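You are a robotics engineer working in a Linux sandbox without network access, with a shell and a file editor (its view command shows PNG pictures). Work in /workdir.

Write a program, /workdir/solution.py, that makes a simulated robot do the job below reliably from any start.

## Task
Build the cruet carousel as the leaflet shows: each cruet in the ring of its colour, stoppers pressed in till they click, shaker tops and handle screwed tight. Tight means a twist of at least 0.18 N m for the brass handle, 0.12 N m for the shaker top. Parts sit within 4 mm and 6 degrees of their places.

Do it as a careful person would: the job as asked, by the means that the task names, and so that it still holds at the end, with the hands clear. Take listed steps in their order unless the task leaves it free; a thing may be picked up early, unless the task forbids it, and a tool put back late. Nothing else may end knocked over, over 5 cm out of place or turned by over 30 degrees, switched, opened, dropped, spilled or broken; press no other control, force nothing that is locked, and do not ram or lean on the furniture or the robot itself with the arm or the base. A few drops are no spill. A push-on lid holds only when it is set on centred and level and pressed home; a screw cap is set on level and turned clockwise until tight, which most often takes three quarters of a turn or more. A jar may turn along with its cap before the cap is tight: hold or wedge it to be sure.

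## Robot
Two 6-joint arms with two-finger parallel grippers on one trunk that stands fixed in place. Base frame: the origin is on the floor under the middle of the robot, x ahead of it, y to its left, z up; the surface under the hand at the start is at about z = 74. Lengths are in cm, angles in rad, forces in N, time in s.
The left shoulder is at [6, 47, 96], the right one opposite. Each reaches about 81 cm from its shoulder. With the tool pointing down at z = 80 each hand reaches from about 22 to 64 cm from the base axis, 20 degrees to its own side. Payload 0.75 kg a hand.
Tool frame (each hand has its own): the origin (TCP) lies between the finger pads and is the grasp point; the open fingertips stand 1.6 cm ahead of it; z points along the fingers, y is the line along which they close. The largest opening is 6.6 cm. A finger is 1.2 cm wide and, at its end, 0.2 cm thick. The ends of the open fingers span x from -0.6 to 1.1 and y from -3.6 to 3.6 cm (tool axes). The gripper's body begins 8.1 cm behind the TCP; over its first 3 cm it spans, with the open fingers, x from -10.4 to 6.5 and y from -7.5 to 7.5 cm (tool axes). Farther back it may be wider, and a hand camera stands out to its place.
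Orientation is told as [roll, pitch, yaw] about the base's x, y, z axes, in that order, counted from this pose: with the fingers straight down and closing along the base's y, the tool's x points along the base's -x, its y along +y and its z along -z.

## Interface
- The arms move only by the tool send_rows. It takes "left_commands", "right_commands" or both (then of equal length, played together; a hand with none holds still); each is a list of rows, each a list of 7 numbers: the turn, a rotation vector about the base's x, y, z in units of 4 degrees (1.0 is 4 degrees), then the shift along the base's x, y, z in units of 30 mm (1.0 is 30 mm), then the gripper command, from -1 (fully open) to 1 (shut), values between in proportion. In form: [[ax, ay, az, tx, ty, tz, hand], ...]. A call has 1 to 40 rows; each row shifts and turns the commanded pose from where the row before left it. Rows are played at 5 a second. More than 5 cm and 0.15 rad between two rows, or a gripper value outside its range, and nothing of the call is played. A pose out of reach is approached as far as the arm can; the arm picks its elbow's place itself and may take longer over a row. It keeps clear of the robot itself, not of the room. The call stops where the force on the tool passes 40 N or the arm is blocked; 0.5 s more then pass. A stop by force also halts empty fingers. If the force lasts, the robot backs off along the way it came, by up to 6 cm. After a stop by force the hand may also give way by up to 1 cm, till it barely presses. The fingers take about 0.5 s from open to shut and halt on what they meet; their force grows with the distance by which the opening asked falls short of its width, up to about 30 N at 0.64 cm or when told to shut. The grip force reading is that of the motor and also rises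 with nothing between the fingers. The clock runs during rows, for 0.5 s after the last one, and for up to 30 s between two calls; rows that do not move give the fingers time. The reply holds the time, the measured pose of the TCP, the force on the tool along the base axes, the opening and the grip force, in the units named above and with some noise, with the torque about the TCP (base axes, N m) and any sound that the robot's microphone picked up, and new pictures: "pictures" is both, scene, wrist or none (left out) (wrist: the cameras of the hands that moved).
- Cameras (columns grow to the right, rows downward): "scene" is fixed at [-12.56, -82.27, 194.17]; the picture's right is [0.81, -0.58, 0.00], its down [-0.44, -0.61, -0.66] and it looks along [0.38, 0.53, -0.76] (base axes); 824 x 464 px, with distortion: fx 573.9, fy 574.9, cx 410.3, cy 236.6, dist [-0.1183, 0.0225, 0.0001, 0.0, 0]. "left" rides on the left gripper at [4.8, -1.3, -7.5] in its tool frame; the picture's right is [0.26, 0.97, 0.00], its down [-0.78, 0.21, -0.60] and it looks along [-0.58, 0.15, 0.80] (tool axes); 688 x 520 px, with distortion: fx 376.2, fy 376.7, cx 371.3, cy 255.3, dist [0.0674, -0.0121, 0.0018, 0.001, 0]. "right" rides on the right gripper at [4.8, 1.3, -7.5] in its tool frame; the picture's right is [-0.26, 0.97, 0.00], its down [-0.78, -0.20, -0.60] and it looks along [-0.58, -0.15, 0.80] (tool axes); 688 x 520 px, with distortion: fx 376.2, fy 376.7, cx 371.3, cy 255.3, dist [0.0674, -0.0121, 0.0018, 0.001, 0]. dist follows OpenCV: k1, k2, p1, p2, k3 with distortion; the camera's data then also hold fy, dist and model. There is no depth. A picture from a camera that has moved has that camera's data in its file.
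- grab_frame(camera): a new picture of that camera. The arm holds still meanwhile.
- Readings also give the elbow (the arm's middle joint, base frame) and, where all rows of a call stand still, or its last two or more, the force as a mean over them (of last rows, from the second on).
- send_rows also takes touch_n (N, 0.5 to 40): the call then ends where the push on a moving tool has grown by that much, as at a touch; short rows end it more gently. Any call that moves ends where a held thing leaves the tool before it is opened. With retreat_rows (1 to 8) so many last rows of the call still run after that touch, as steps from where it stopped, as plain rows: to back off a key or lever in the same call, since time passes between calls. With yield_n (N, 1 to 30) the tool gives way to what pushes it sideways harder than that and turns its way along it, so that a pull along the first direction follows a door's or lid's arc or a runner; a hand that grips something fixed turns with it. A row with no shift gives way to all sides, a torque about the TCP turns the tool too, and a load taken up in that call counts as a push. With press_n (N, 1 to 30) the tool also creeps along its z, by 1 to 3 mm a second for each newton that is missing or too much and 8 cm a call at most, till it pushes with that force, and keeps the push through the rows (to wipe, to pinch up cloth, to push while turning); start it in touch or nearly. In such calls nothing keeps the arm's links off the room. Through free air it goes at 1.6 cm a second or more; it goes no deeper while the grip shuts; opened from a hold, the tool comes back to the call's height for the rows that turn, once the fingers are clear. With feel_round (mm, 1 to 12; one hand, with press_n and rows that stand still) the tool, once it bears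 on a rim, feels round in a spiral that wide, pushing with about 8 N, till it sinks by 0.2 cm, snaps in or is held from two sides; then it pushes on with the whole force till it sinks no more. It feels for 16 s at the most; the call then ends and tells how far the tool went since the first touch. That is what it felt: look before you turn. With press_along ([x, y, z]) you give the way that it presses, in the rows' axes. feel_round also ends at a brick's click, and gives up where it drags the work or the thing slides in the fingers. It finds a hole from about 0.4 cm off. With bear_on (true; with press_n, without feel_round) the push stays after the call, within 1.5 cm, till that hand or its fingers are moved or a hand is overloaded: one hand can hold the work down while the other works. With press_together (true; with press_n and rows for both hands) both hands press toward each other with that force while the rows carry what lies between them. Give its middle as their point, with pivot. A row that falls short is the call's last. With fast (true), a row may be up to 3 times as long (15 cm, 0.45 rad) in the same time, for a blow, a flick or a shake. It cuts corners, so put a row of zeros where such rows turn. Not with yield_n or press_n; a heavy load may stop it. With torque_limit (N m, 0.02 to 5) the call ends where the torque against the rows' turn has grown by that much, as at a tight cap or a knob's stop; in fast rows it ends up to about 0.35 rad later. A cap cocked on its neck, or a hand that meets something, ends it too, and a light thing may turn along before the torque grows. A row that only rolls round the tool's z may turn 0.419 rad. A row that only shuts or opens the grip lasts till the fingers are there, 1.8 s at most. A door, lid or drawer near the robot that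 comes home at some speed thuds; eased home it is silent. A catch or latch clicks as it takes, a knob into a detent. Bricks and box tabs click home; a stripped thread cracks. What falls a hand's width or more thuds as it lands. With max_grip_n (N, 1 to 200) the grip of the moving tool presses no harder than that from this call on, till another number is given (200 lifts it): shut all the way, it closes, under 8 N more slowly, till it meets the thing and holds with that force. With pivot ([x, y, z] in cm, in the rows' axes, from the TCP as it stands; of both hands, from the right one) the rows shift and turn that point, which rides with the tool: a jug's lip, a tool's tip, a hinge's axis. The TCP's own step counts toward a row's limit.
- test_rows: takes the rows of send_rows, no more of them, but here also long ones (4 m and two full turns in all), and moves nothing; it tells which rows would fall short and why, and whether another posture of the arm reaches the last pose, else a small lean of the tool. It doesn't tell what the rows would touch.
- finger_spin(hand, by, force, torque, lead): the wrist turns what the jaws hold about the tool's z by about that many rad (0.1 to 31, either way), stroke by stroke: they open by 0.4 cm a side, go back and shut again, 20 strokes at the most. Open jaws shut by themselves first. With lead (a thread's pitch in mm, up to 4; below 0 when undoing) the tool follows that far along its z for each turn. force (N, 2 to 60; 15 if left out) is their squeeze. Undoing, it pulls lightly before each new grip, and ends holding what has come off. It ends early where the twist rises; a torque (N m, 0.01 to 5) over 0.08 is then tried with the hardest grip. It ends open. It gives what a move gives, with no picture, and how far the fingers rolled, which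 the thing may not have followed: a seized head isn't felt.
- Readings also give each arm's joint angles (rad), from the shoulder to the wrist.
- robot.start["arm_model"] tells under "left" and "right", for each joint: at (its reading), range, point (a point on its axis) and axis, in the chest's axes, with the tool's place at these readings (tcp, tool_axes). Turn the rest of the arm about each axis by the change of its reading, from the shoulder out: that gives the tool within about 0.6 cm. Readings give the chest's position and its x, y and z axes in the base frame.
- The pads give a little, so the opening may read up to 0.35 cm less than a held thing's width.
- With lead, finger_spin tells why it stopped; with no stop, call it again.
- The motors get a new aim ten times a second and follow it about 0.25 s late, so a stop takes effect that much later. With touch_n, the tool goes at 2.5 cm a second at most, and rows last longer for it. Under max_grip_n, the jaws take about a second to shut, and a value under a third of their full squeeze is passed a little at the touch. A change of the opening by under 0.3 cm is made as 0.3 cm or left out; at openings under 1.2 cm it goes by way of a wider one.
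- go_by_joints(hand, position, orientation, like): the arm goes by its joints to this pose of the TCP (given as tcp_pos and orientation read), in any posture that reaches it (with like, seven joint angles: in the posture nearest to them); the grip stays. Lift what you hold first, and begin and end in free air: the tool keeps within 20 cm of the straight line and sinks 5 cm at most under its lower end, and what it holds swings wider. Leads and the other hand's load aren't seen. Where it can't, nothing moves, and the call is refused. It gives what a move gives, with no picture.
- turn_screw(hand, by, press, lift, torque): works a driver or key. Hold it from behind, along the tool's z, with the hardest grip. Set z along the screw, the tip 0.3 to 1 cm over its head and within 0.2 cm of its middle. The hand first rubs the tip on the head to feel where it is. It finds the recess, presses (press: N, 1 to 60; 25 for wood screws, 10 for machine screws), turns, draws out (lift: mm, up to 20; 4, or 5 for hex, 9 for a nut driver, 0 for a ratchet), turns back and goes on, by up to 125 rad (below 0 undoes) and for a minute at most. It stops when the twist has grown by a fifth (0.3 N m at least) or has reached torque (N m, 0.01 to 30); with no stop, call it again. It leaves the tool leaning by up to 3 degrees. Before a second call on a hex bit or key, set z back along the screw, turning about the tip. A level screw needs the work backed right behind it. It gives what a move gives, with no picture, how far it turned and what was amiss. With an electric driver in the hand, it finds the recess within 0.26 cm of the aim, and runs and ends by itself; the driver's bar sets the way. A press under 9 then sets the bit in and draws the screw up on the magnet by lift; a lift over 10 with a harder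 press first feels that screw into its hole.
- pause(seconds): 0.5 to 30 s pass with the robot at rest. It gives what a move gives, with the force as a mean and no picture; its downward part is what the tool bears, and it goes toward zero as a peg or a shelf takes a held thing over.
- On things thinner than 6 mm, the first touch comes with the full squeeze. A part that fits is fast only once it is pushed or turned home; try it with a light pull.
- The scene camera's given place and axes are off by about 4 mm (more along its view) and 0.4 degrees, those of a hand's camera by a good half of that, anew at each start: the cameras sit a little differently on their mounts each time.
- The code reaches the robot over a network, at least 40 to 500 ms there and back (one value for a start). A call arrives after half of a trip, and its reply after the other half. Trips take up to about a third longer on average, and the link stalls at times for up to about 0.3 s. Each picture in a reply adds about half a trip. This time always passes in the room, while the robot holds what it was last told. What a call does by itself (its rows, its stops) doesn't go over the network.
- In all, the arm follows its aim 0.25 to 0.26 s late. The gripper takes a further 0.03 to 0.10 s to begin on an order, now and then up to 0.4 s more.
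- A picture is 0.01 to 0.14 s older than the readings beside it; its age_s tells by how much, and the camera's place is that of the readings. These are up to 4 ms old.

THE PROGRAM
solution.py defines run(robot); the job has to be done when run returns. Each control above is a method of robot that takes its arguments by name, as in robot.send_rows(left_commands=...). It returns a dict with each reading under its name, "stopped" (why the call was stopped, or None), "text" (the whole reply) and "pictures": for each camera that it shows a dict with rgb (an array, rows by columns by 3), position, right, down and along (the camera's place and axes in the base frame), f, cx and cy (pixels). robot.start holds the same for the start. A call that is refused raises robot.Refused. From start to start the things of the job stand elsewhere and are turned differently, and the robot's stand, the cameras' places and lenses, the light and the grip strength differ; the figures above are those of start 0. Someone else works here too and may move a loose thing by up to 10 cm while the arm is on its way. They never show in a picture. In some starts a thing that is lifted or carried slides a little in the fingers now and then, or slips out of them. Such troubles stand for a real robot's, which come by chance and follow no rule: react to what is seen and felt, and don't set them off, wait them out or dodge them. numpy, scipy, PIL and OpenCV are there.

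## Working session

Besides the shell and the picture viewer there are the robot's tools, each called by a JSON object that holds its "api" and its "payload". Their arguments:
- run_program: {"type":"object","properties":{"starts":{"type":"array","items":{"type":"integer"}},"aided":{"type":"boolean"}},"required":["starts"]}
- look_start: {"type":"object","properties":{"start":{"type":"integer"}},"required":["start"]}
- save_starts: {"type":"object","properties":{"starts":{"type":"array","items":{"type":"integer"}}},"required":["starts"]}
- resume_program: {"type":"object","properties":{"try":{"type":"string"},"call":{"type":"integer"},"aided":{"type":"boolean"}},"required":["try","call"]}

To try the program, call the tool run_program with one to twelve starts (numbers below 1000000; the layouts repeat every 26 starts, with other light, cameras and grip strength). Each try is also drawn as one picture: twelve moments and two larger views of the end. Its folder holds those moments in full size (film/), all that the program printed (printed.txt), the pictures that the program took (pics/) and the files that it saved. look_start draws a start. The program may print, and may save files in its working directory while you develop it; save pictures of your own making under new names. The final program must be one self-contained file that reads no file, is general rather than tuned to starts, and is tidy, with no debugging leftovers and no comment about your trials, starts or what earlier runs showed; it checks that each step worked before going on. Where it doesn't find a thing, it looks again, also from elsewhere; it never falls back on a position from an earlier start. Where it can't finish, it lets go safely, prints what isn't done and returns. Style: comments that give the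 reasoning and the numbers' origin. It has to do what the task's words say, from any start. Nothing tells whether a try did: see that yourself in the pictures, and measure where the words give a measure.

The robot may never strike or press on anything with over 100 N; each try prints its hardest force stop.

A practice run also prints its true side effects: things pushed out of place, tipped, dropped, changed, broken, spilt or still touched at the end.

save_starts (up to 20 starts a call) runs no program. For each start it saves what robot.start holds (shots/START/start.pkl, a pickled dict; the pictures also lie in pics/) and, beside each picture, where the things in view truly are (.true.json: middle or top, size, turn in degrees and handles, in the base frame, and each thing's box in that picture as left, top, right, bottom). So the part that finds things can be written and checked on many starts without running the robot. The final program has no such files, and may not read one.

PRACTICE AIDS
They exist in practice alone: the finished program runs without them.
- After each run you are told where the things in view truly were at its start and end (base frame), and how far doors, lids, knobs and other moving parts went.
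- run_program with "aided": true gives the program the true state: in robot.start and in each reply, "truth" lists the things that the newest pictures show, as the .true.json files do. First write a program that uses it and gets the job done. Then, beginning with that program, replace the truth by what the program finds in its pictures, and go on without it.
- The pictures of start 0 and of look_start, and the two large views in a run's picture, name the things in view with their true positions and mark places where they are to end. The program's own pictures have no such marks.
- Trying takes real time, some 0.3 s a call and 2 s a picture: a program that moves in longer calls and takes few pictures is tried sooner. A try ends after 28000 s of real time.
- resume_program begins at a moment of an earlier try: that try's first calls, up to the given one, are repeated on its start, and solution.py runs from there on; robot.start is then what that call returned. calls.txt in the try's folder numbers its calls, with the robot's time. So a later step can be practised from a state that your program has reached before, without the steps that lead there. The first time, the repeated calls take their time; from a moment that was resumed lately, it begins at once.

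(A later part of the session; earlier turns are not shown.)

{"api": "run_program", "payload": {"starts": [55,57,59,60,61,62,63,64,66,71], "aided": true}}

```text
start 55: the program ran to its end; ended at 1786 s after 970 calls; force stops 0; side effects: none; picture: runs/032_start55/film.png
truly, at the start (base frame, cm): carousel foot middle [51.4, 6.6, 78.6], turned 9.0 degrees; ball cage middle [63.6, -29.0, 75.4], turned -90.0 degrees; steel ball middle [55.6, 48.7, 75.5], turned -129.0 degrees; steel ball middle [45.6, 35.2, 75.5], turned 106.0 degrees; steel ball middle [41.3, 38.8, 75.5], turned -90.0 degrees; steel ball middle [41.3, 34.2, 75.5], turned -90.0 degrees; steel ball middle [41.3, 29.6, 75.5], turned -90.0 degrees; steel ball middle [41.3, 25.0, 75.5], turned -90.0 degrees; bamboo platter middle [58.3, 32.7, 76.1], turned -90.0 degrees; brass collar middle [46.0, 47.3, 74.9], turned -124.0 degrees; soy bottle middle [67.3, -10.3, 78.3], turned -90.0 degrees; vinegar bottle middle [67.3, -17.7, 78.3], turned -90.0 degrees; chilli pot middle [59.3, -10.3, 76.9], turned -90.0 degrees; chilli pot lid middle [51.0, -17.7, 75.9], turned -90.0 degrees; salt shaker middle [59.3, -17.7, 77.5], turned -90.0 degrees; pepper shaker middle [44.1, -9.4, 77.5], turned -124.0 degrees
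truly, at the end (base frame, cm): carousel foot middle [43.0, 3.7, 78.6], turned 5.0 degrees; bamboo platter middle [43.0, 3.7, 79.2], turned -81.0 degrees; brass collar middle [43.0, 3.7, 81.3], turned 174.0 degrees; soy bottle middle [49.7, 4.8, 82.4], turned -8.0 degrees; vinegar bottle middle [43.9, 10.4, 82.4], turned -125.0 degrees; chilli pot middle [36.8, 6.8, 81.0], turned -119.0 degrees; chilli pot lid middle [36.8, 6.9, 84.1], turned -160.0 degrees; salt shaker middle [38.2, -1.2, 81.6], turned -14.0 degrees; pepper shaker middle [46.1, -2.4, 81.6], turned -89.0 degrees; brass handle middle [43.0, 3.7, 84.8], turned -48.0 degrees; bottle stopper middle [49.7, 4.8, 86.5], turned 172.0 degrees; bottle stopper middle [43.9, 10.4, 86.5], turned -40.0 degrees; shaker top middle [46.1, -2.4, 84.1], turned -121.0 degrees; shaker top middle [38.2, -1.2, 84.1], turned 118.0 degrees; bearing tray middle [54.8, 36.5, 74.6], turned -90.0 degrees; cruet tray middle [54.8, -21.5, 74.6], turned -90.0 degrees
[970] The carousel is built.

start 57: the program ran to its end; ended at 2026 s after 1121 calls; force stops 0; side effects: none; picture: runs/032_start57/film.png
truly, at the start (base frame, cm): carousel foot middle [53.8, 1.1, 78.6], turned -78.0 degrees; ball cage middle [63.6, -34.0, 75.4], turned -90.0 degrees; steel ball middle [41.3, 43.0, 75.5], turned -90.0 degrees; steel ball middle [41.3, 38.4, 75.5], turned -90.0 degrees; steel ball middle [41.3, 33.8, 75.5], turned -90.0 degrees; steel ball middle [45.0, 31.5, 75.5], turned -55.0 degrees; steel ball middle [41.3, 24.6, 75.5], turned -90.0 degrees; steel ball middle [41.3, 20.0, 75.5], turned -90.0 degrees; bamboo platter middle [58.3, 27.7, 76.1], turned -90.0 degrees; brass collar middle [57.8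, 43.2, 74.9], turned -25.0 degrees; soy bottle middle [57.7, -15.0, 78.3], turned 85.0 degrees; vinegar bottle middle [67.3, -22.7, 78.3], turned -90.0 degrees; chilli pot middle [47.9, -39.3, 76.9], turned 95.0 degrees; chilli pot lid middle [44.2, -18.0, 75.9], turned -68.0 degrees; salt shaker middle [57.7, -22.7, 77.5], turned -13.0 degrees; pepper shaker middle [51.0, -15.3, 77.5], turned -90.0 degrees
truly, at the end (base frame, cm): carousel foot middle [43.0, -1.2, 78.6], turned -96.0 degrees; ball cage middle [43.1, -1.2, 76.5], turned -7.0 degrees; steel ball middle [41.2, 3.0, 76.6], turned -28.0 degrees; steel ball middle [38.5, -0.8, 76.6], turned -2.0 degrees; bamboo platter middle [43.0, -1.3, 79.2], turned 128.0 degrees; brass collar middle [43.0, -1.2, 81.3], turned -128.0 degrees; soy bottle middle [37.6, -5.4, 82.4], turned 7.0 degrees; vinegar bottle middle [45.3, -7.8, 82.4], turned -35.0 degrees; chilli pot middle [49.9, -1.1, 81.0], turned -86.0 degrees; chilli pot lid middle [49.8, -1.2, 84.1], turned 81.0 degrees; salt shaker middle [45.0, 5.3, 81.6], turned -98.0 degrees; pepper shaker middle [37.3, 2.5, 81.6], turned 163.0 degrees; brass handle middle [43.0, -1.2, 84.8], turned 121.0 degrees; bottle stopper middle [37.6, -5.4, 86.5], turned 160.0 degrees; bottle stopper middle [45.3, -7.8, 86.5], turned 116.0 degrees; shaker top middle [45.0, 5.3, 84.1], turned 26.0 degrees
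[85] Looking again, since the cage slipped out of the hand.
[709] Looking again, since the vinegar slipped out of the hand.
[741] Looking again, since the vinegar slipped out of the hand.
[1121] The carousel is built.

start 59: the program ran to its end; ended at 1584 s after 882 calls; force stops 0; side effects: none; picture: runs/032_start59/film.png
truly, at the start (base frame, cm): carousel foot middle [43.7, 2.1, 78.6], turned 176.0 degrees; ball cage middle [58.6, -34.0, 75.4], turned -90.0 degrees; steel ball middle [50.3, 42.4, 75.5], turned -84.0 degrees; steel ball middle [46.0, 40.9, 75.5], turned 14.0 degrees; steel ball middle [40.2, 36.9, 75.5], turned 59.0 degrees; steel ball middle [40.5, 32.7, 75.5], turned -29.0 degrees; steel ball middle [36.3, 24.6, 75.5], turned -90.0 degrees; steel ball middle [36.3, 20.0, 75.5], turned -90.0 degrees; bamboo platter middle [53.3, 27.7, 76.1], turned -90.0 degrees; brass collar middle [61.8, 43.3, 74.9], turned -41.0 degrees; soy bottle middle [60.3, -16.1, 78.3], turned -7.0 degrees; vinegar bottle middle [63.5, -22.3, 78.3], turned 24.0 degrees; chilli pot middle [54.3, -15.3, 76.9], turned -90.0 degrees; chilli pot lid middle [46.0, -22.7, 75.9], turned -90.0 degrees; salt shaker middle [56.7, -24.0, 77.5], turned 105.0 degrees; pepper shaker middle [46.0, -15.3, 77.5], turned -90.0 degrees
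truly, at the end (base frame, cm): carousel foot middle [38.4, -1.6, 78.6], turned 165.0 degrees; ball cage middle [38.5, -1.5, 76.5], turned -22.0 degrees; steel ball middle [42.1, 1.4, 76.6], turned 56.0 degrees; steel ball middle [34.9, -4.4, 76.6], turned 139.0 degrees; steel ball middle [37.8, 3.0, 76.6], turned -69.0 degrees; steel ball middle [34.2, 0.2, 76.6], turned 91.0 degrees; bamboo platter middle [38.4, -1.5, 79.2], turned -158.0 degrees; brass collar middle [38.4, -1.5, 81.3], turned -138.0 degrees; soy bottle middle [40.9, -7.8, 82.4], turned -10.0 degrees; vinegar bottle middle [45.3, -1.1, 82.4], turned -77.0 degrees; chilli pot middle [40.1, 5.2, 81.0], turned 148.0 degrees; chilli pot lid middle [40.1, 5.2, 84.1], turned 147.0 degrees; salt shaker middle [32.6, 2.2, 81.6], turned 102.0 degrees; pepper shaker middle [33.1, -5.9, 81.6], turned -106.0 degrees; brass handle middle [38.4, -1.6, 84.9], turned -75.0 degrees; bottle stopper middle [45.3, -1.1, 86.5], turned -76.0 degrees
[882] The carousel is built.

start 60: the program ran to its end; ended at 1893 s after 1007 calls; force stops 0; side effects: none; picture: runs/032_start60/film.png
truly, at the start (base frame, cm): carousel foot middle [45.2, -2.3, 78.6], turned -172.0 degrees; ball cage middle [56.1, -40.1, 75.4], turned 14.0 degrees; steel ball middle [36.3, 38.0, 75.5], turned -90.0 degrees; steel ball middle [39.0, 24.1, 75.5], turned 171.0 degrees; steel ball middle [40.7, 34.5, 75.5], turned -162.0 degrees; steel ball middle [40.6, 30.2, 75.5], turned 75.0 degrees; steel ball middle [36.3, 19.6, 75.5], turned -90.0 degrees; steel ball middle [36.3, 15.0, 75.5], turned -90.0 degrees; bamboo platter middle [53.3, 22.7, 76.1], turned -90.0 degrees; brass collar middle [51.2, 36.2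, 74.9], turned 92.0 degrees; soy bottle middle [60.5, -18.4, 78.3], turned -66.0 degrees; vinegar bottle middle [62.3, -27.7, 78.3], turned -90.0 degrees; chilli pot middle [54.3, -20.3, 76.9], turned -90.0 degrees; chilli pot lid middle [44.6, -26.1, 75.9], turned -99.0 degrees; salt shaker middle [54.3, -27.7, 77.5], turned -90.0 degrees; pepper shaker middle [47.0, -19.5, 77.5], turned 116.0 degrees
truly, at the end (base frame, cm): carousel foot middle [38.2, -0.2, 78.6], turned -159.0 degrees; bamboo platter middle [38.1, -0.2, 79.2], turned -78.0 degrees; brass collar middle [38.2, -0.2, 81.3], turned 33.0 degrees; soy bottle middle [44.8, 1.0, 82.4], turned 6.0 degrees; vinegar bottle middle [39.0, 6.6, 82.4], turned -116.0 degrees; chilli pot middle [31.9, 2.7, 81.0], turned -136.0 degrees; chilli pot lid middle [31.9, 2.7, 84.1], turned -146.0 degrees; salt shaker middle [33.6, -5.3, 81.6], turned -31.0 degrees; pepper shaker middle [41.5, -6.2, 81.6], turned 179.0 degrees; brass handle middle [38.2, -0.2, 84.8], turned -126.0 degrees; bottle stopper middle [44.8, 1.0, 86.5], turned 37.0 degrees; bottle stopper middle [39.0, 6.6, 86.5], turned -131.0 degrees; shaker top middle [41.5, -6.2, 84.1], turned 147.0 degrees; shaker top middle [33.6, -5.3, 84.1], turned 80.0 degrees; cruet tray middle [49.8, -31.5, 74.6], turned -90.0 degrees; bearing tray middle [49.8, 26.5, 74.6], turned -90.0 degrees
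[608] Looking again, since the chilli slipped out of the hand.
[1007] The carousel is built.

start 61: the program ran to its end; ended at 2287 s after 1155 calls; force stops 0; side effects: none; picture: runs/032_start61/film.png
truly, at the start (base frame, cm): carousel foot middle [57.4, -5.2, 78.6], turned -170.0 degrees; ball cage middle [68.6, -44.0, 75.4], turned -90.0 degrees; steel ball middle [46.3, 33.0, 75.5], turned -90.0 degrees; steel ball middle [50.3, 22.1, 75.5], turned -49.0 degrees; steel ball middle [46.3, 23.8, 75.5], turned -90.0 degrees; steel ball middle [46.3, 19.2, 75.5], turned -90.0 degrees; steel ball middle [46.3, 14.6, 75.5], turned -90.0 degrees; steel ball middle [46.3, 10.0, 75.5], turned -90.0 degrees; bamboo platter middle [63.3, 17.7, 76.1], turned -90.0 degrees; brass collar middle [61.2, 34.1, 74.9], turned 150.0 degrees; soy bottle middle [71.6, -27.2, 78.3], turned -2.0 degrees; vinegar bottle middle [72.3, -32.7, 78.3], turned -90.0 degrees; chilli pot middle [63.0, -23.4, 76.9], turned 42.0 degrees; chilli pot lid middle [53.2, -33.6, 75.9], turned 160.0 degrees; salt shaker middle [53.3, -48.4, 77.5], turned 32.0 degrees; pepper shaker middle [56.0, -25.3, 77.5], turned -90.0 degrees
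truly, at the end (base frame, cm): carousel foot middle [47.4, -4.7, 78.6], turned -171.0 degrees; ball cage middle [47.4, -4.7, 76.5], turned -38.0 degrees; steel ball middle [43.2, -6.5, 76.6], turned -155.0 degrees; steel ball middle [43.8, -1.9, 76.6], turned -51.0 degrees; bamboo platter middle [47.4, -4.7, 79.2], turned -133.0 degrees; brass collar middle [47.4, -4.7, 81.3], turned 155.0 degrees; soy bottle middle [52.4, -9.3, 82.4], turned 61.0 degrees; vinegar bottle middle [53.3, -1.4, 82.4], turned 137.0 degrees; chilli pot middle [46.0, 2.0, 81.0], turned 27.0 degrees; chilli pot lid middle [46.1, 2.1, 84.1], turned 22.0 degrees; salt shaker middle [40.7, -3.9, 81.6], turned 42.0 degrees; pepper shaker middle [44.6, -10.9, 81.6], turned -107.0 degrees; brass handle middle [47.4, -4.7, 84.8], turned -14.0 degrees; bottle stopper middle [53.3, -1.4, 86.5], turned -90.0 degrees; bottle stopper middle [52.4, -9.3, 86.5], turned 32.0 degrees; shaker top middle [40.7, -3.9, 84.1], turned -24.0 degrees
[943] Looking again, since the fingers missed the top.
[1096] Looking again, since the fingers missed the top.
[1155] The carousel is built.

start 62: the program ran to its end; ended at 1726 s after 942 calls; force stops 0; side effects: none; picture: runs/032_start62/film.png
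truly, at the start (base frame, cm): carousel foot middle [50.2, 7.5, 78.6], turned -17.0 degrees; ball cage middle [58.6, -29.0, 75.4], turned -90.0 degrees; steel ball middle [36.3, 48.0, 75.5], turned -90.0 degrees; steel ball middle [40.7, 42.6, 75.5], turned 55.0 degrees; steel ball middle [40.9, 35.7, 75.5], turned 118.0 degrees; steel ball middle [36.3, 34.2, 75.5], turned -90.0 degrees; steel ball middle [36.3, 29.6, 75.5], turned -90.0 degrees; steel ball middle [36.3, 25.0, 75.5], turned -90.0 degrees; bamboo platter middle [53.3, 32.7, 76.1], turned -90.0 degrees; brass collar middle [64.5, 49.2, 74.9], turned -174.0 degrees; soy bottle middle [62.3, -10.3, 78.3], turned -90.0 degrees; vinegar bottle middle [62.3, -17.7, 78.3], turned -90.0 degrees; chilli pot middle [54.3, -10.3, 76.9], turned -90.0 degrees; chilli pot lid middle [46.9, -17.0, 75.9], turned 43.0 degrees; salt shaker middle [54.3, -17.7, 77.5], turned -90.0 degrees; pepper shaker middle [46.0, -10.3, 77.5], turned -90.0 degrees
truly, at the end (base frame, cm): carousel foot middle [38.0, 4.2, 78.6], turned -29.0 degrees; bamboo platter middle [38.0, 4.2, 79.2], turned -88.0 degrees; brass collar middle [38.0, 4.3, 81.3], turned 111.0 degrees; soy bottle middle [44.8, 4.4, 82.4], turned 17.0 degrees; vinegar bottle middle [39.8, 10.8, 82.4], turned -143.0 degrees; chilli pot middle [32.3, 8.1, 81.0], turned -141.0 degrees; chilli pot lid middle [32.3, 8.1, 84.1], turned -10.0 degrees; salt shaker middle [32.7, 0.0, 81.6], turned -10.0 degrees; pepper shaker middle [40.3, -2.2, 81.6], turned -22.0 degrees; brass handle middle [38.0, 4.2, 84.9], turned -44.0 degrees; bottle stopper middle [39.8, 10.8, 86.5], turned -115.0 degrees; bottle stopper middle [44.8, 4.4, 86.5], turned 73.0 degrees;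 shaker top middle [32.7, 0.0, 84.1], turned -95.0 degrees; shaker top middle [40.3, -2.2, 84.1], turned 27.0 degrees; bearing tray middle [49.8, 36.5, 74.6], turned -90.0 degrees; cruet tray middle [49.8, -21.5, 74.6], turned -90.0 degrees
[942] The carousel is built.

start 63: the program ran to its end; ended at 1703 s after 919 calls; force stops 0; side effects: none; picture: runs/032_start63/film.png
truly, at the start (base frame, cm): carousel foot middle [50.4, 8.1, 78.6], turned -22.0 degrees; ball cage middle [63.6, -29.0, 75.4], turned -90.0 degrees; steel ball middle [41.3, 48.0, 75.5], turned -90.0 degrees; steel ball middle [41.3, 43.4, 75.5], turned -90.0 degrees; steel ball middle [45.5, 39.1, 75.5], turned -92.0 degrees; steel ball middle [41.3, 34.2, 75.5], turned -90.0 degrees; steel ball middle [41.3, 29.6, 75.5], turned -90.0 degrees; steel ball middle [41.3, 25.0, 75.5], turned -90.0 degrees; bamboo platter middle [58.3, 32.7, 76.1], turned -90.0 degrees; brass collar middle [51.5, 49.2, 74.9], turned 9.0 degrees; soy bottle middle [52.2, -33.9, 78.3], turned -149.0 degrees; vinegar bottle middle [67.3, -17.7, 78.3], turned -90.0 degrees; chilli pot middle [57.4, -12.8, 76.9], turned 2.0 degrees; chilli pot lid middle [48.6, -17.5, 75.9], turned 134.0 degrees; salt shaker middle [55.7, -18.9, 77.5], turned -22.0 degrees; pepper shaker middle [51.0, -10.3, 77.5], turned -90.0 degrees
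truly, at the end (base frame, cm): bamboo platter middle [42.6, 4.4, 79.2], turned -99.0 degrees; brass collar middle [42.6, 4.4, 81.3], turned 29.0 degrees; soy bottle middle [49.4, 3.4, 82.4], turned 11.0 degrees; vinegar bottle middle [45.8, 10.4, 82.4], turned 55.0 degrees; chilli pot middle [37.8, 9.3, 81.0], turned -82.0 degrees; chilli pot lid middle [37.8, 9.3, 84.1], turned 51.0 degrees; salt shaker middle [36.7, 1.4, 81.6], turned 32.0 degrees; pepper shaker middle [43.7, -2.4, 81.6], turned -48.0 degrees; brass handle middle [42.6, 4.3, 84.9], turned -43.0 degrees; bottle stopper middle [49.4, 3.4, 86.5], turned 47.0 degrees; bottle stopper middle [45.8, 10.4, 86.5], turned -108.0 degrees; shaker top middle [36.7, 1.4, 84.1], turned 43.0 degrees; shaker top middle [43.7, -2.4, 84.1], turned 172.0 degrees; bearing tray middle [54.8, 36.5, 74.6], turned -90.0 degrees; cruet tray middle [54.8, -21.5, 74.6], turned -90.0 degrees
[919] The carousel is built.

start 64: the program ran to its end; ended at 2113 s after 935 calls; force stops 0; side effects: none; picture: runs/032_start64/film.png
truly, at the start (base frame, cm): carousel foot middle [51.7, -9.6, 78.6], turned 95.0 degrees; ball cage middle [56.2, -44.7, 75.4], turned 10.0 degrees; steel ball middle [36.3, 33.0, 75.5], turned -90.0 degrees; steel ball middle [36.3, 28.4, 75.5], turned -90.0 degrees; steel ball middle [40.7, 28.1, 75.5], turned -166.0 degrees; steel ball middle [36.3, 19.2, 75.5], turned -90.0 degrees; steel ball middle [36.3, 14.6, 75.5], turned -90.0 degrees; steel ball middle [36.3, 10.0, 75.5], turned -90.0 degrees; bamboo platter middle [53.3, 17.7, 76.1], turned -90.0 degrees; brass collar middle [48.0, 31.0, 74.9], turned -79.0 degrees; soy bottle middle [59.9, -25.3, 78.3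], turned 105.0 degrees; vinegar bottle middle [60.2, -32.1, 78.3], turned 85.0 degrees; chilli pot middle [38.4, -49.6, 76.9], turned -77.0 degrees; chilli pot lid middle [48.0, -31.2, 75.9], turned -161.0 degrees; salt shaker middle [52.9, -23.5, 77.5], turned 6.0 degrees; pepper shaker middle [46.0, -25.3, 77.5], turned -90.0 degrees
truly, at the end (base frame, cm): carousel foot middle [37.0, -4.0, 78.6], turned 109.0 degrees; ball cage middle [37.0, -4.0, 76.5], turned -77.0 degrees; steel ball middle [32.7, -2.5, 76.6], turned 113.0 degrees; steel ball middle [36.1, 0.5, 76.6], turned -21.0 degrees; steel ball middle [40.4, -0.8, 76.6], turned 85.0 degrees; bamboo platter middle [37.1, -4.1, 79.2], turned -180.0 degrees; brass collar middle [37.0, -4.0, 81.3], turned -150.0 degrees; soy bottle middle [37.0, -10.9, 82.4], turned 116.0 degrees; vinegar bottle middle [43.5, -6.2, 82.4], turned -126.0 degrees; chilli pot middle [41.1, 1.4, 81.0], turned -164.0 degrees; salt shaker middle [33.1, 1.4, 81.6], turned -46.0 degrees; pepper shaker middle [30.5, -6.2, 81.6], turned -124.0 degrees; brass handle middle [37.0, -4.0, 84.8], turned -103.0 degrees; bottle stopper middle [43.5, -6.2, 86.5], turned 108.0 degrees; bottle stopper middle [37.0, -10.9, 86.5], turned -94.0 degrees; shaker top middle [33.1, 1.4, 84.1], turned 41.0 degrees
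[935] The carousel is built.

start 66: the program ran to its end; ended at 2086 s after 1013 calls; force stops 0; side effects: none; picture: runs/032_start66/film.png
truly, at the start (base frame, cm): carousel foot middle [51.8, -8.0, 78.6], turned -74.0 degrees; ball cage middle [62.1, -45.5, 75.4], turned -31.0 degrees; steel ball middle [41.3, 33.0, 75.5], turned -90.0 degrees; steel ball middle [41.3, 28.4, 75.5], turned -90.0 degrees; steel ball middle [43.8, 19.5, 75.5], turned 13.0 degrees; steel ball middle [45.6, 29.6, 75.5], turned 95.0 degrees; steel ball middle [41.3, 14.6, 75.5], turned -90.0 degrees; steel ball middle [41.3, 10.0, 75.5], turned -90.0 degrees; bamboo platter middle [58.3, 17.7, 76.1], turned -90.0 degrees; brass collar middle [52.7, 31.8, 74.9], turned 113.0 degrees; soy bottle middle [65.9, -26.2, 78.3], turned -111.0 degrees; vinegar bottle middle [67.3, -32.7, 78.3], turned -90.0 degrees; chilli pot middle [59.3, -25.3, 76.9], turned -90.0 degrees; chilli pot lid middle [55.8, -31.9, 75.9], turned -98.0 degrees; salt shaker middle [41.1, -49.1, 77.5], turned -133.0 degrees; pepper shaker middle [48.1, -23.5, 77.5], turned 0.0 degrees
truly, at the end (base frame, cm): carousel foot middle [42.6, -4.3, 78.6], turned -75.0 degrees; ball cage middle [42.6, -4.4, 76.5], turned -132.0 degrees; steel ball middle [41.1, 0.1, 76.6], turned -113.0 degrees; steel ball middle [39.6, -7.8, 76.6], turned 98.0 degrees; steel ball middle [45.6, -0.8, 76.6], turned -159.0 degrees; steel ball middle [38.1, -3.4, 76.6], turned 142.0 degrees; bamboo platter middle [42.5, -4.3, 79.2], turned -146.0 degrees; brass collar middle [42.6, -4.3, 81.3], turned 49.0 degrees; soy bottle middle [46.4, -9.9, 82.4], turned -88.0 degrees; vinegar bottle middle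 [49.0, -2.3, 82.4], turned 82.0 degrees; chilli pot middle [42.8, 2.6, 81.0], turned -114.0 degrees; chilli pot lid middle [42.9, 2.6, 84.1], turned 75.0 degrees; salt shaker middle [36.2, -2.0, 81.6], turned -120.0 degrees; pepper shaker middle [38.4, -9.6, 81.6], turned -19.0 degrees; brass handle middle [42.6, -4.3, 84.8], turned 109.0 degrees; bottle stopper middle [49.0, -2.3, 86.5], turned -50.0 degrees
[290] Looking again, since the fingers missed the collar.
[1013] The carousel is built.

start 71: the program ran to its end; ended at 2070 s after 1045 calls; force stops 0; side effects: none; picture: runs/032_start71/film.png
truly, at the start (base frame, cm): carousel foot middle [59.0, -5.0, 78.6], turned -91.0 degrees; ball cage middle [58.9, -39.8, 75.4], turned 5.0 degrees; steel ball middle [41.3, 38.0, 75.5], turned -90.0 degrees; steel ball middle [45.4, 34.1, 75.5], turned -32.0 degrees; steel ball middle [41.3, 28.8, 75.5], turned -90.0 degrees; steel ball middle [41.3, 24.2, 75.5], turned -90.0 degrees; steel ball middle [41.3, 19.6, 75.5], turned -90.0 degrees; steel ball middle [41.3, 15.0, 75.5], turned -90.0 degrees; bamboo platter middle [58.3, 22.7, 76.1], turned -90.0 degrees; brass collar middle [52.6, 39.3, 74.9], turned 4.0 degrees; soy bottle middle [66.3, -20.3, 78.3], turned -89.0 degrees; vinegar bottle middle [66.5, -26.6, 78.3], turned 125.0 degrees; chilli pot middle [58.3, -20.5, 76.9], turned -89.0 degrees; chilli pot lid middle [50.2, -28.1, 75.9], turned -89.0 degrees; salt shaker middle [58.5, -27.9, 77.5], turned -89.0 degrees; pepper shaker middle [52.1, -20.5, 77.5], turned 97.0 degrees
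truly, at the end (base frame, cm): carousel foot middle [41.4, -1.2, 78.6], turned -72.0 degrees; ball cage middle [41.4, -1.1, 76.5], turned 149.0 degrees; steel ball middle [41.4, 3.5, 76.6], turned -84.0 degrees; steel ball middle [37.4, 1.2, 76.6], turned -87.0 degrees; bamboo platter middle [41.4, -1.1, 79.2], turned -152.0 degrees; brass collar middle [41.4, -1.2, 81.3], turned -150.0 degrees; soy bottle middle [44.5, -7.2, 82.4], turned -58.0 degrees; vinegar bottle middle [48.1, 0.1, 82.4], turned -37.0 degrees; chilli pot middle [42.2, 5.6, 81.0], turned -137.0 degrees; chilli pot lid middle [42.2, 5.7, 84.1], turned 72.0 degrees; salt shaker middle [35.1, 1.8, 81.6], turned -97.0 degrees; brass handle middle [41.4, -1.2, 84.8], turned -164.0 degrees; bottle stopper middle [48.1, 0.1, 86.5], turned 44.0 degrees; bottle stopper middle [44.5, -7.2, 86.5], turned 177.0 degrees; shaker top middle [35.1, 1.8, 84.1], turned -128.0 degrees; cruet tray middle [54.1, -31.8, 74.6], turned -88.0 degrees
[1045] The carousel is built.
```

```bash
cd /workdir; cp -r src dev/src_old7; grep -h "== END" runs/032_*/log.txt; ls runs/032_start55 runs/032_start55/film; for r in runs/032_*; do echo "## $r"; awk '/>screw /{print $0} /\.bear/{s=s" "$NF} /\.turn turned/{n=split(s,a," "); t=""; for(i=(n>12?n-11:1);i<=n;i++) t=t" "a[i]; if (n>1) print "    ",$1,$4,$5,$6,$7,$8,$9,"|",t; s=""} />close_on|\.shut/{s=""}' $r/log.txt | cut -c1-200; done
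```

```text
 970 1785.5 == END cpu 133 MB 300 min 54.7
1121 2026.3 == END cpu 135 MB 274 min 58.7
 882 1584.2 == END cpu 120 MB 299 min 47.9
1007 1892.9 == END cpu 135 MB 302 min 56.9
1155 2287.1 == END cpu 135 MB 269 min 65.7
 942 1725.5 == END cpu 137 MB 298 min 50.0
 919 1703.0 == END cpu 129 MB 298 min 50.0
 935 2112.8 == END cpu 134 MB 284 min 60.4
1013 2085.8 == END cpu 150 MB 300 min 59.0
1045 2070.2 == END cpu 120 MB 267 min 60.4
runs/032_start55:
calls.pkl
calls.txt
film
film.png
fits.pkl
log.txt
pics
printed.txt
solution.py
st
views.pkl

runs/032_start55/film:
00_0s.png
01_40s.png
02_136s.png
03_190s.png
04_265s.png
05_422s.png
06_593s.png
07_905s.png
08_1064s.png
09_1245s.png
10_1536s.png
11_1786s.png
## runs/032_start55
 302  502.6 >screw handle[42.03  4.24 82.42]
     369 turned 24.29 surplus 0.00 loose True |  -0.002 0.050 0.075 0.011 0.077 0.046 0.074 0.073 0.033 0.059 0.027 0.059
     395 turned 29.47 surplus 0.00 loose True |  0.039 0.040 0.047 0.058 0.043 0.058 0.013 0.090 0.020 0.039 0.017 0.045
     419 turned 34.65 surplus 0.00 loose True |  0.026 0.028 0.078 0.019 0.073 0.055 0.044 0.010 0.069 0.021 0.030 0.032
     448 turned 39.06 surplus 0.35 loose False |  0.065 0.053 0.051 0.110 0.127 0.137 0.199 0.251 0.221 0.269 0.350 0.330
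 800 1426.3 >screw top[38.06 -1.5  83.75]
     845 turned 9.52 surplus 0.31 loose False |  -0.013 -0.051 -0.009 0.030 0.104 0.165 0.205 0.403
 899 1633.7 >screw top[37.91 -1.4  83.75]
     946 turned 9.66 surplus 0.44 loose False |  -0.074 -0.094 -0.084 0.017 0.084 0.269 0.291 0.341
## runs/032_start57
 340  581.6 >screw handle[42.19 -0.36 82.42]
     488 turned 28.21 surplus 0.00 loose True |  -0.099 -0.141 -0.077 -0.094 -0.089 -0.027
     505 turned 30.59 surplus 0.00 loose True |  -0.075 -0.025 -0.050 -0.050 -0.004 -0.066 -0.080
     522 turned 32.97 surplus 0.00 loose True |  -0.064 -0.097 -0.104 -0.093 -0.025 -0.085 -0.079
     539 turned 35.14 surplus 0.00 loose True |  -0.020 -0.072 -0.070 -0.080 -0.078 -0.054
     557 turned 37.66 surplus 0.00 loose True |  -0.026 -0.132 -0.124 -0.097 -0.067 -0.029 0.124
     577 turned 38.71 surplus 0.12 loose True |  0.060 0.100 0.218 0.218 0.361 0.184 0.201 0.198 0.320 0.138
     591 turned 38.99 surplus 0.34 loose False |  0.237 0.272 0.329 0.268
 910 1570.7 >screw top[45.79 -7.16 83.75]
     985 turned 9.52 surplus 0.39 loose False |  -0.025 -0.028 -0.050 0.030 0.105 0.131 0.172 0.532
1035 1836.2 >screw top[36.52 -5.5  83.75]
     1097 turned 9.80 surplus 0.40 loose False |  -0.030 -0.048 -0.052 -0.102 -0.015 0.101 0.133 0.228 0.351 0.289
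## runs/032_start59
 304  499.4 >screw handle[38.82 -0.65 82.42]
     406 turned 31.22 surplus 0.00 loose True |  0.073 0.041 0.047 0.064 0.035 -0.019 0.031 0.059 0.029 0.031 0.049 0.119
     431 turned 36.40 surplus 0.00 loose True |  0.048 0.022 0.018 0.071 0.071 0.043 0.035 0.072 0.084 0.018 0.084 0.092
     448 turned 36.82 surplus 0.45 loose False |  0.156 0.134 0.253 0.333 0.351 0.371
 699 1209.1 >screw top[32.32  0.79 83.75]
     745 turned 9.59 surplus 0.51 loose False |  0.042 -0.012 -0.030 0.072 0.150 0.211 0.190 0.274 0.460
 799 1409.3 >screw top[34.2  -7.17 83.75]
     858 turned 9.66 surplus 0.44 loose False |  0.011 0.065 0.053 0.048 0.083 0.163 0.409 0.333
## runs/032_start60
 305  545.6 >screw handle[38.04  0.01 82.42]
     435 turned 28.84 surplus 0.00 loose True |  0.004 -0.032 -0.051 -0.033 -0.014 0.002 -0.028 0.022
     453 turned 31.64 surplus 0.00 loose True |  -0.008 -0.001 -0.006 -0.020 -0.019 -0.028 -0.032 -0.023
     472 turned 34.44 surplus 0.00 loose True |  0.080 0.043 0.009 -0.031 -0.026 0.000 -0.026 -0.040
     491 turned 37.45 surplus 0.00 loose True |  -0.005 -0.019 0.012 -0.023 -0.036 -0.045 0.028 0.010
     508 turned 38.57 surplus 0.31 loose False |  0.058 0.032 0.294 0.334 0.291 0.250
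 815 1476.2 >screw top[31.67  2.22 83.75]
     879 turned 9.73 surplus 0.42 loose False |  0.006 -0.023 0.022 0.033 0.097 0.122 0.148 0.141 0.355 0.231 0.298
 933 1729.3 >screw top[33.67 -5.56 83.75]
     983 turned 9.66 surplus 0.36 loose False |  -0.039 -0.077 -0.082 -0.020 0.118 0.100 0.128 0.191 0.315 0.316
## runs/032_start61
 336  649.7 >screw handle[47.47 -3.61 82.42]
     507 turned 28.07 surplus 0.00 loose True |  -0.124 -0.108 -0.121 -0.157 -0.143 -0.091
     524 turned 30.24 surplus 0.00 loose True |  -0.006 -0.063 -0.079 -0.119 -0.139 -0.151
     541 turned 32.41 surplus 0.00 loose True |  -0.048 -0.121 -0.164 -0.149 -0.136 -0.086
     557 turned 34.58 surplus 0.00 loose True |  0.012 -0.064 -0.049 -0.124 -0.124 -0.048
     574 turned 36.75 surplus 0.00 loose True |  -0.037 -0.134 -0.103 -0.175 -0.095 -0.149
     591 turned 38.92 surplus 0.00 loose True |  0.000 -0.100 -0.053 0.003 0.061 0.115
     623 turned 41.09 surplus 0.04 loose True |  0.136 0.130 0.164 0.182 0.184 0.201 0.093 0.118 0.185 0.240 0.231 0.211
     637 turned 41.30 surplus 0.31 loose False |  0.322 0.384 0.320
 899 1698.2 >screw top[41.18 -1.14 83.75]
 956 1828.2 >screw top[40.65 -2.29 83.29]
     989 turned 9.31 surplus 0.41 loose False |  0.043 -0.005 0.138 0.099 0.167 0.205 0.201 0.213 0.396
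1043 2022.5 >screw top[41.75 -9.12 83.75]
1111 2194.7 >screw top[40.28 -3.95 83.28]
     1131 turned 9.24 surplus 0.48 loose False |  0.049 0.089 0.158 0.162 0.186 0.175 0.256 0.478
## runs/032_start62
 328  534.9 >screw handle[38.22  4.28 82.42]
     426 turned 31.22 surplus 0.00 loose True |  0.045 0.028 0.036 0.052 0.049 0.083 0.060 0.021 0.020 0.035 0.058 0.079
     452 turned 36.40 surplus 0.22 loose True |  0.069 0.040 0.052 0.042 0.049 0.083 0.032 0.081 0.026 0.052 0.280 0.372
     465 turned 36.54 surplus 0.32 loose False |  0.337 0.316
 750 1321.5 >screw top[31.88  6.93 83.75]
     816 turned 9.80 surplus 0.48 loose False |  0.009 -0.033 0.054 -0.009 0.095 0.129 0.148 0.142 0.146 0.254 0.312 0.375
 856 1541.8 >screw top[32.08  7.33 83.75]
     918 turned 9.59 surplus 0.41 loose False |  -0.032 -0.036 -0.003 0.059 0.106 0.138 0.164 0.359 0.355
## runs/032_start63
 310  525.0 >screw handle[42.8   4.96 82.42]
     404 turned 31.22 surplus 0.00 loose True |  0.013 0.062 0.032 0.054 0.054 0.060 0.031 0.054 0.055 0.042 0.047 0.027
     430 turned 36.40 surplus 0.50 loose False |  0.030 0.021 0.072 0.013 0.043 0.056 0.051 0.044 0.052 0.071 0.491 0.438
 743 1336.0 >screw top[38.21 -0.22 83.75]
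     789 turned 9.66 surplus 0.54 loose False |  -0.064 -0.075 -0.115 -0.031 0.102 0.122 0.158 0.235 0.341 0.421
 835 1525.5 >screw top[36.82  7.9  83.75]
     895 turned 9.52 surplus 0.33 loose False |  0.038 -0.037 -0.038 0.034 0.148 0.216 0.282 0.300
## runs/032_start64
 315  685.2 >screw handle[37.32 -3.66 82.42]
     412 turned 31.22 surplus 0.00 loose True |  -0.012 0.063 0.033 0.078 0.037 0.073 0.055 0.036 0.069 0.063 0.047 0.039
     437 turned 36.40 surplus 0.00 loose True |  0.030 0.012 0.062 0.089 0.063 0.065 0.070 0.068 0.036 0.066 0.022 -0.009
     464 turned 38.92 surplus 0.55 loose False |  0.044 0.196 0.192 0.219 0.217 0.201 0.211 0.211 0.198 0.289 0.398 0.510
 724 1573.1 >screw top[33.28 -9.79 83.75]
     788 turned 9.73 surplus 0.45 loose False |  0.006 0.003 0.001 -0.032 0.110 0.115 0.168 0.172 0.160 0.358 0.370
 847 1882.7 >screw top[32.31 -8.94 83.75]
     911 turned 9.73 surplus 0.38 loose False |  0.064 0.051 0.056 0.056 0.104 0.128 0.154 0.179 0.140 0.352 0.328
## runs/032_start66
 354  700.1 >screw handle[42.62 -3.23 82.42]
     480 turned 31.22 surplus 0.00 loose True |  0.046 0.052 0.040 0.028 0.060 0.048 0.053 0.077 0.069 0.028 0.068 0.043
     506 turned 36.40 surplus 0.00 loose True |  0.050 0.042 0.033 0.063 0.042 0.055 0.026 0.020 0.072 0.050 0.055 0.048
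     530 turned 39.06 surplus 0.32 loose False |  0.016 0.024 0.065 0.109 0.106 0.087 0.267 0.281 0.198 0.220 0.270 0.375
 813 1616.9 >screw top[37.6  -8.84 83.75]
     875 turned 9.45 surplus 0.37 loose False |  0.078 0.083 0.022 0.096 0.166 0.184 0.186 0.236 0.372
 928 1883.6 >screw top[37.47 -8.74 83.75]
     989 turned 9.52 surplus 0.43 loose False |  0.017 0.068 0.026 0.110 0.131 0.153 0.223 0.230 0.252 0.342
## runs/032_start71
 305  566.6 >screw handle[41.12 -0.12 82.42]
     458 turned 28.21 surplus 0.00 loose True |  -0.032 -0.022 -0.063 -0.120 -0.102 -0.118
     475 turned 30.38 surplus 0.00 loose True |  0.014 -0.021 -0.034 -0.038 -0.062 -0.039
     491 turned 32.55 surplus 0.00 loose True |  -0.010 -0.055 -0.076 0.002 -0.103 -0.090
     509 turned 35.14 surplus 0.00 loose True |  0.059 -0.105 -0.106 -0.079 -0.114 -0.091 -0.115
     526 turned 37.73 surplus 0.00 loose True |  -0.019 -0.077 -0.059 -0.105 -0.046 0.021 0.219
     547 turned 38.43 surplus 0.34 loose False |  0.145 0.227 0.246 0.237 0.276 0.182 0.180 0.240 0.287 0.399
 802 1518.9 >screw top[37.22 -6.72 83.75]
     867 turned 9.80 surplus 0.43 loose False |  0.035 0.099 0.055 0.002 0.052 0.095 0.217 0.181 0.243 0.405
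 906 1745.0 >screw top[36.71 -6.36 83.75]
     971 turned 9.87 surplus 0.53 loose False |  0.012 0.063 -0.000 0.025 0.017 0.160 0.194 0.207 0.213 0.289 0.393
 990 1947.1 >screw top[42.08  5.73 83.24]
     1021 turned 10.01 surplus 0.55 loose False |  0.279 0.425 0.438
```

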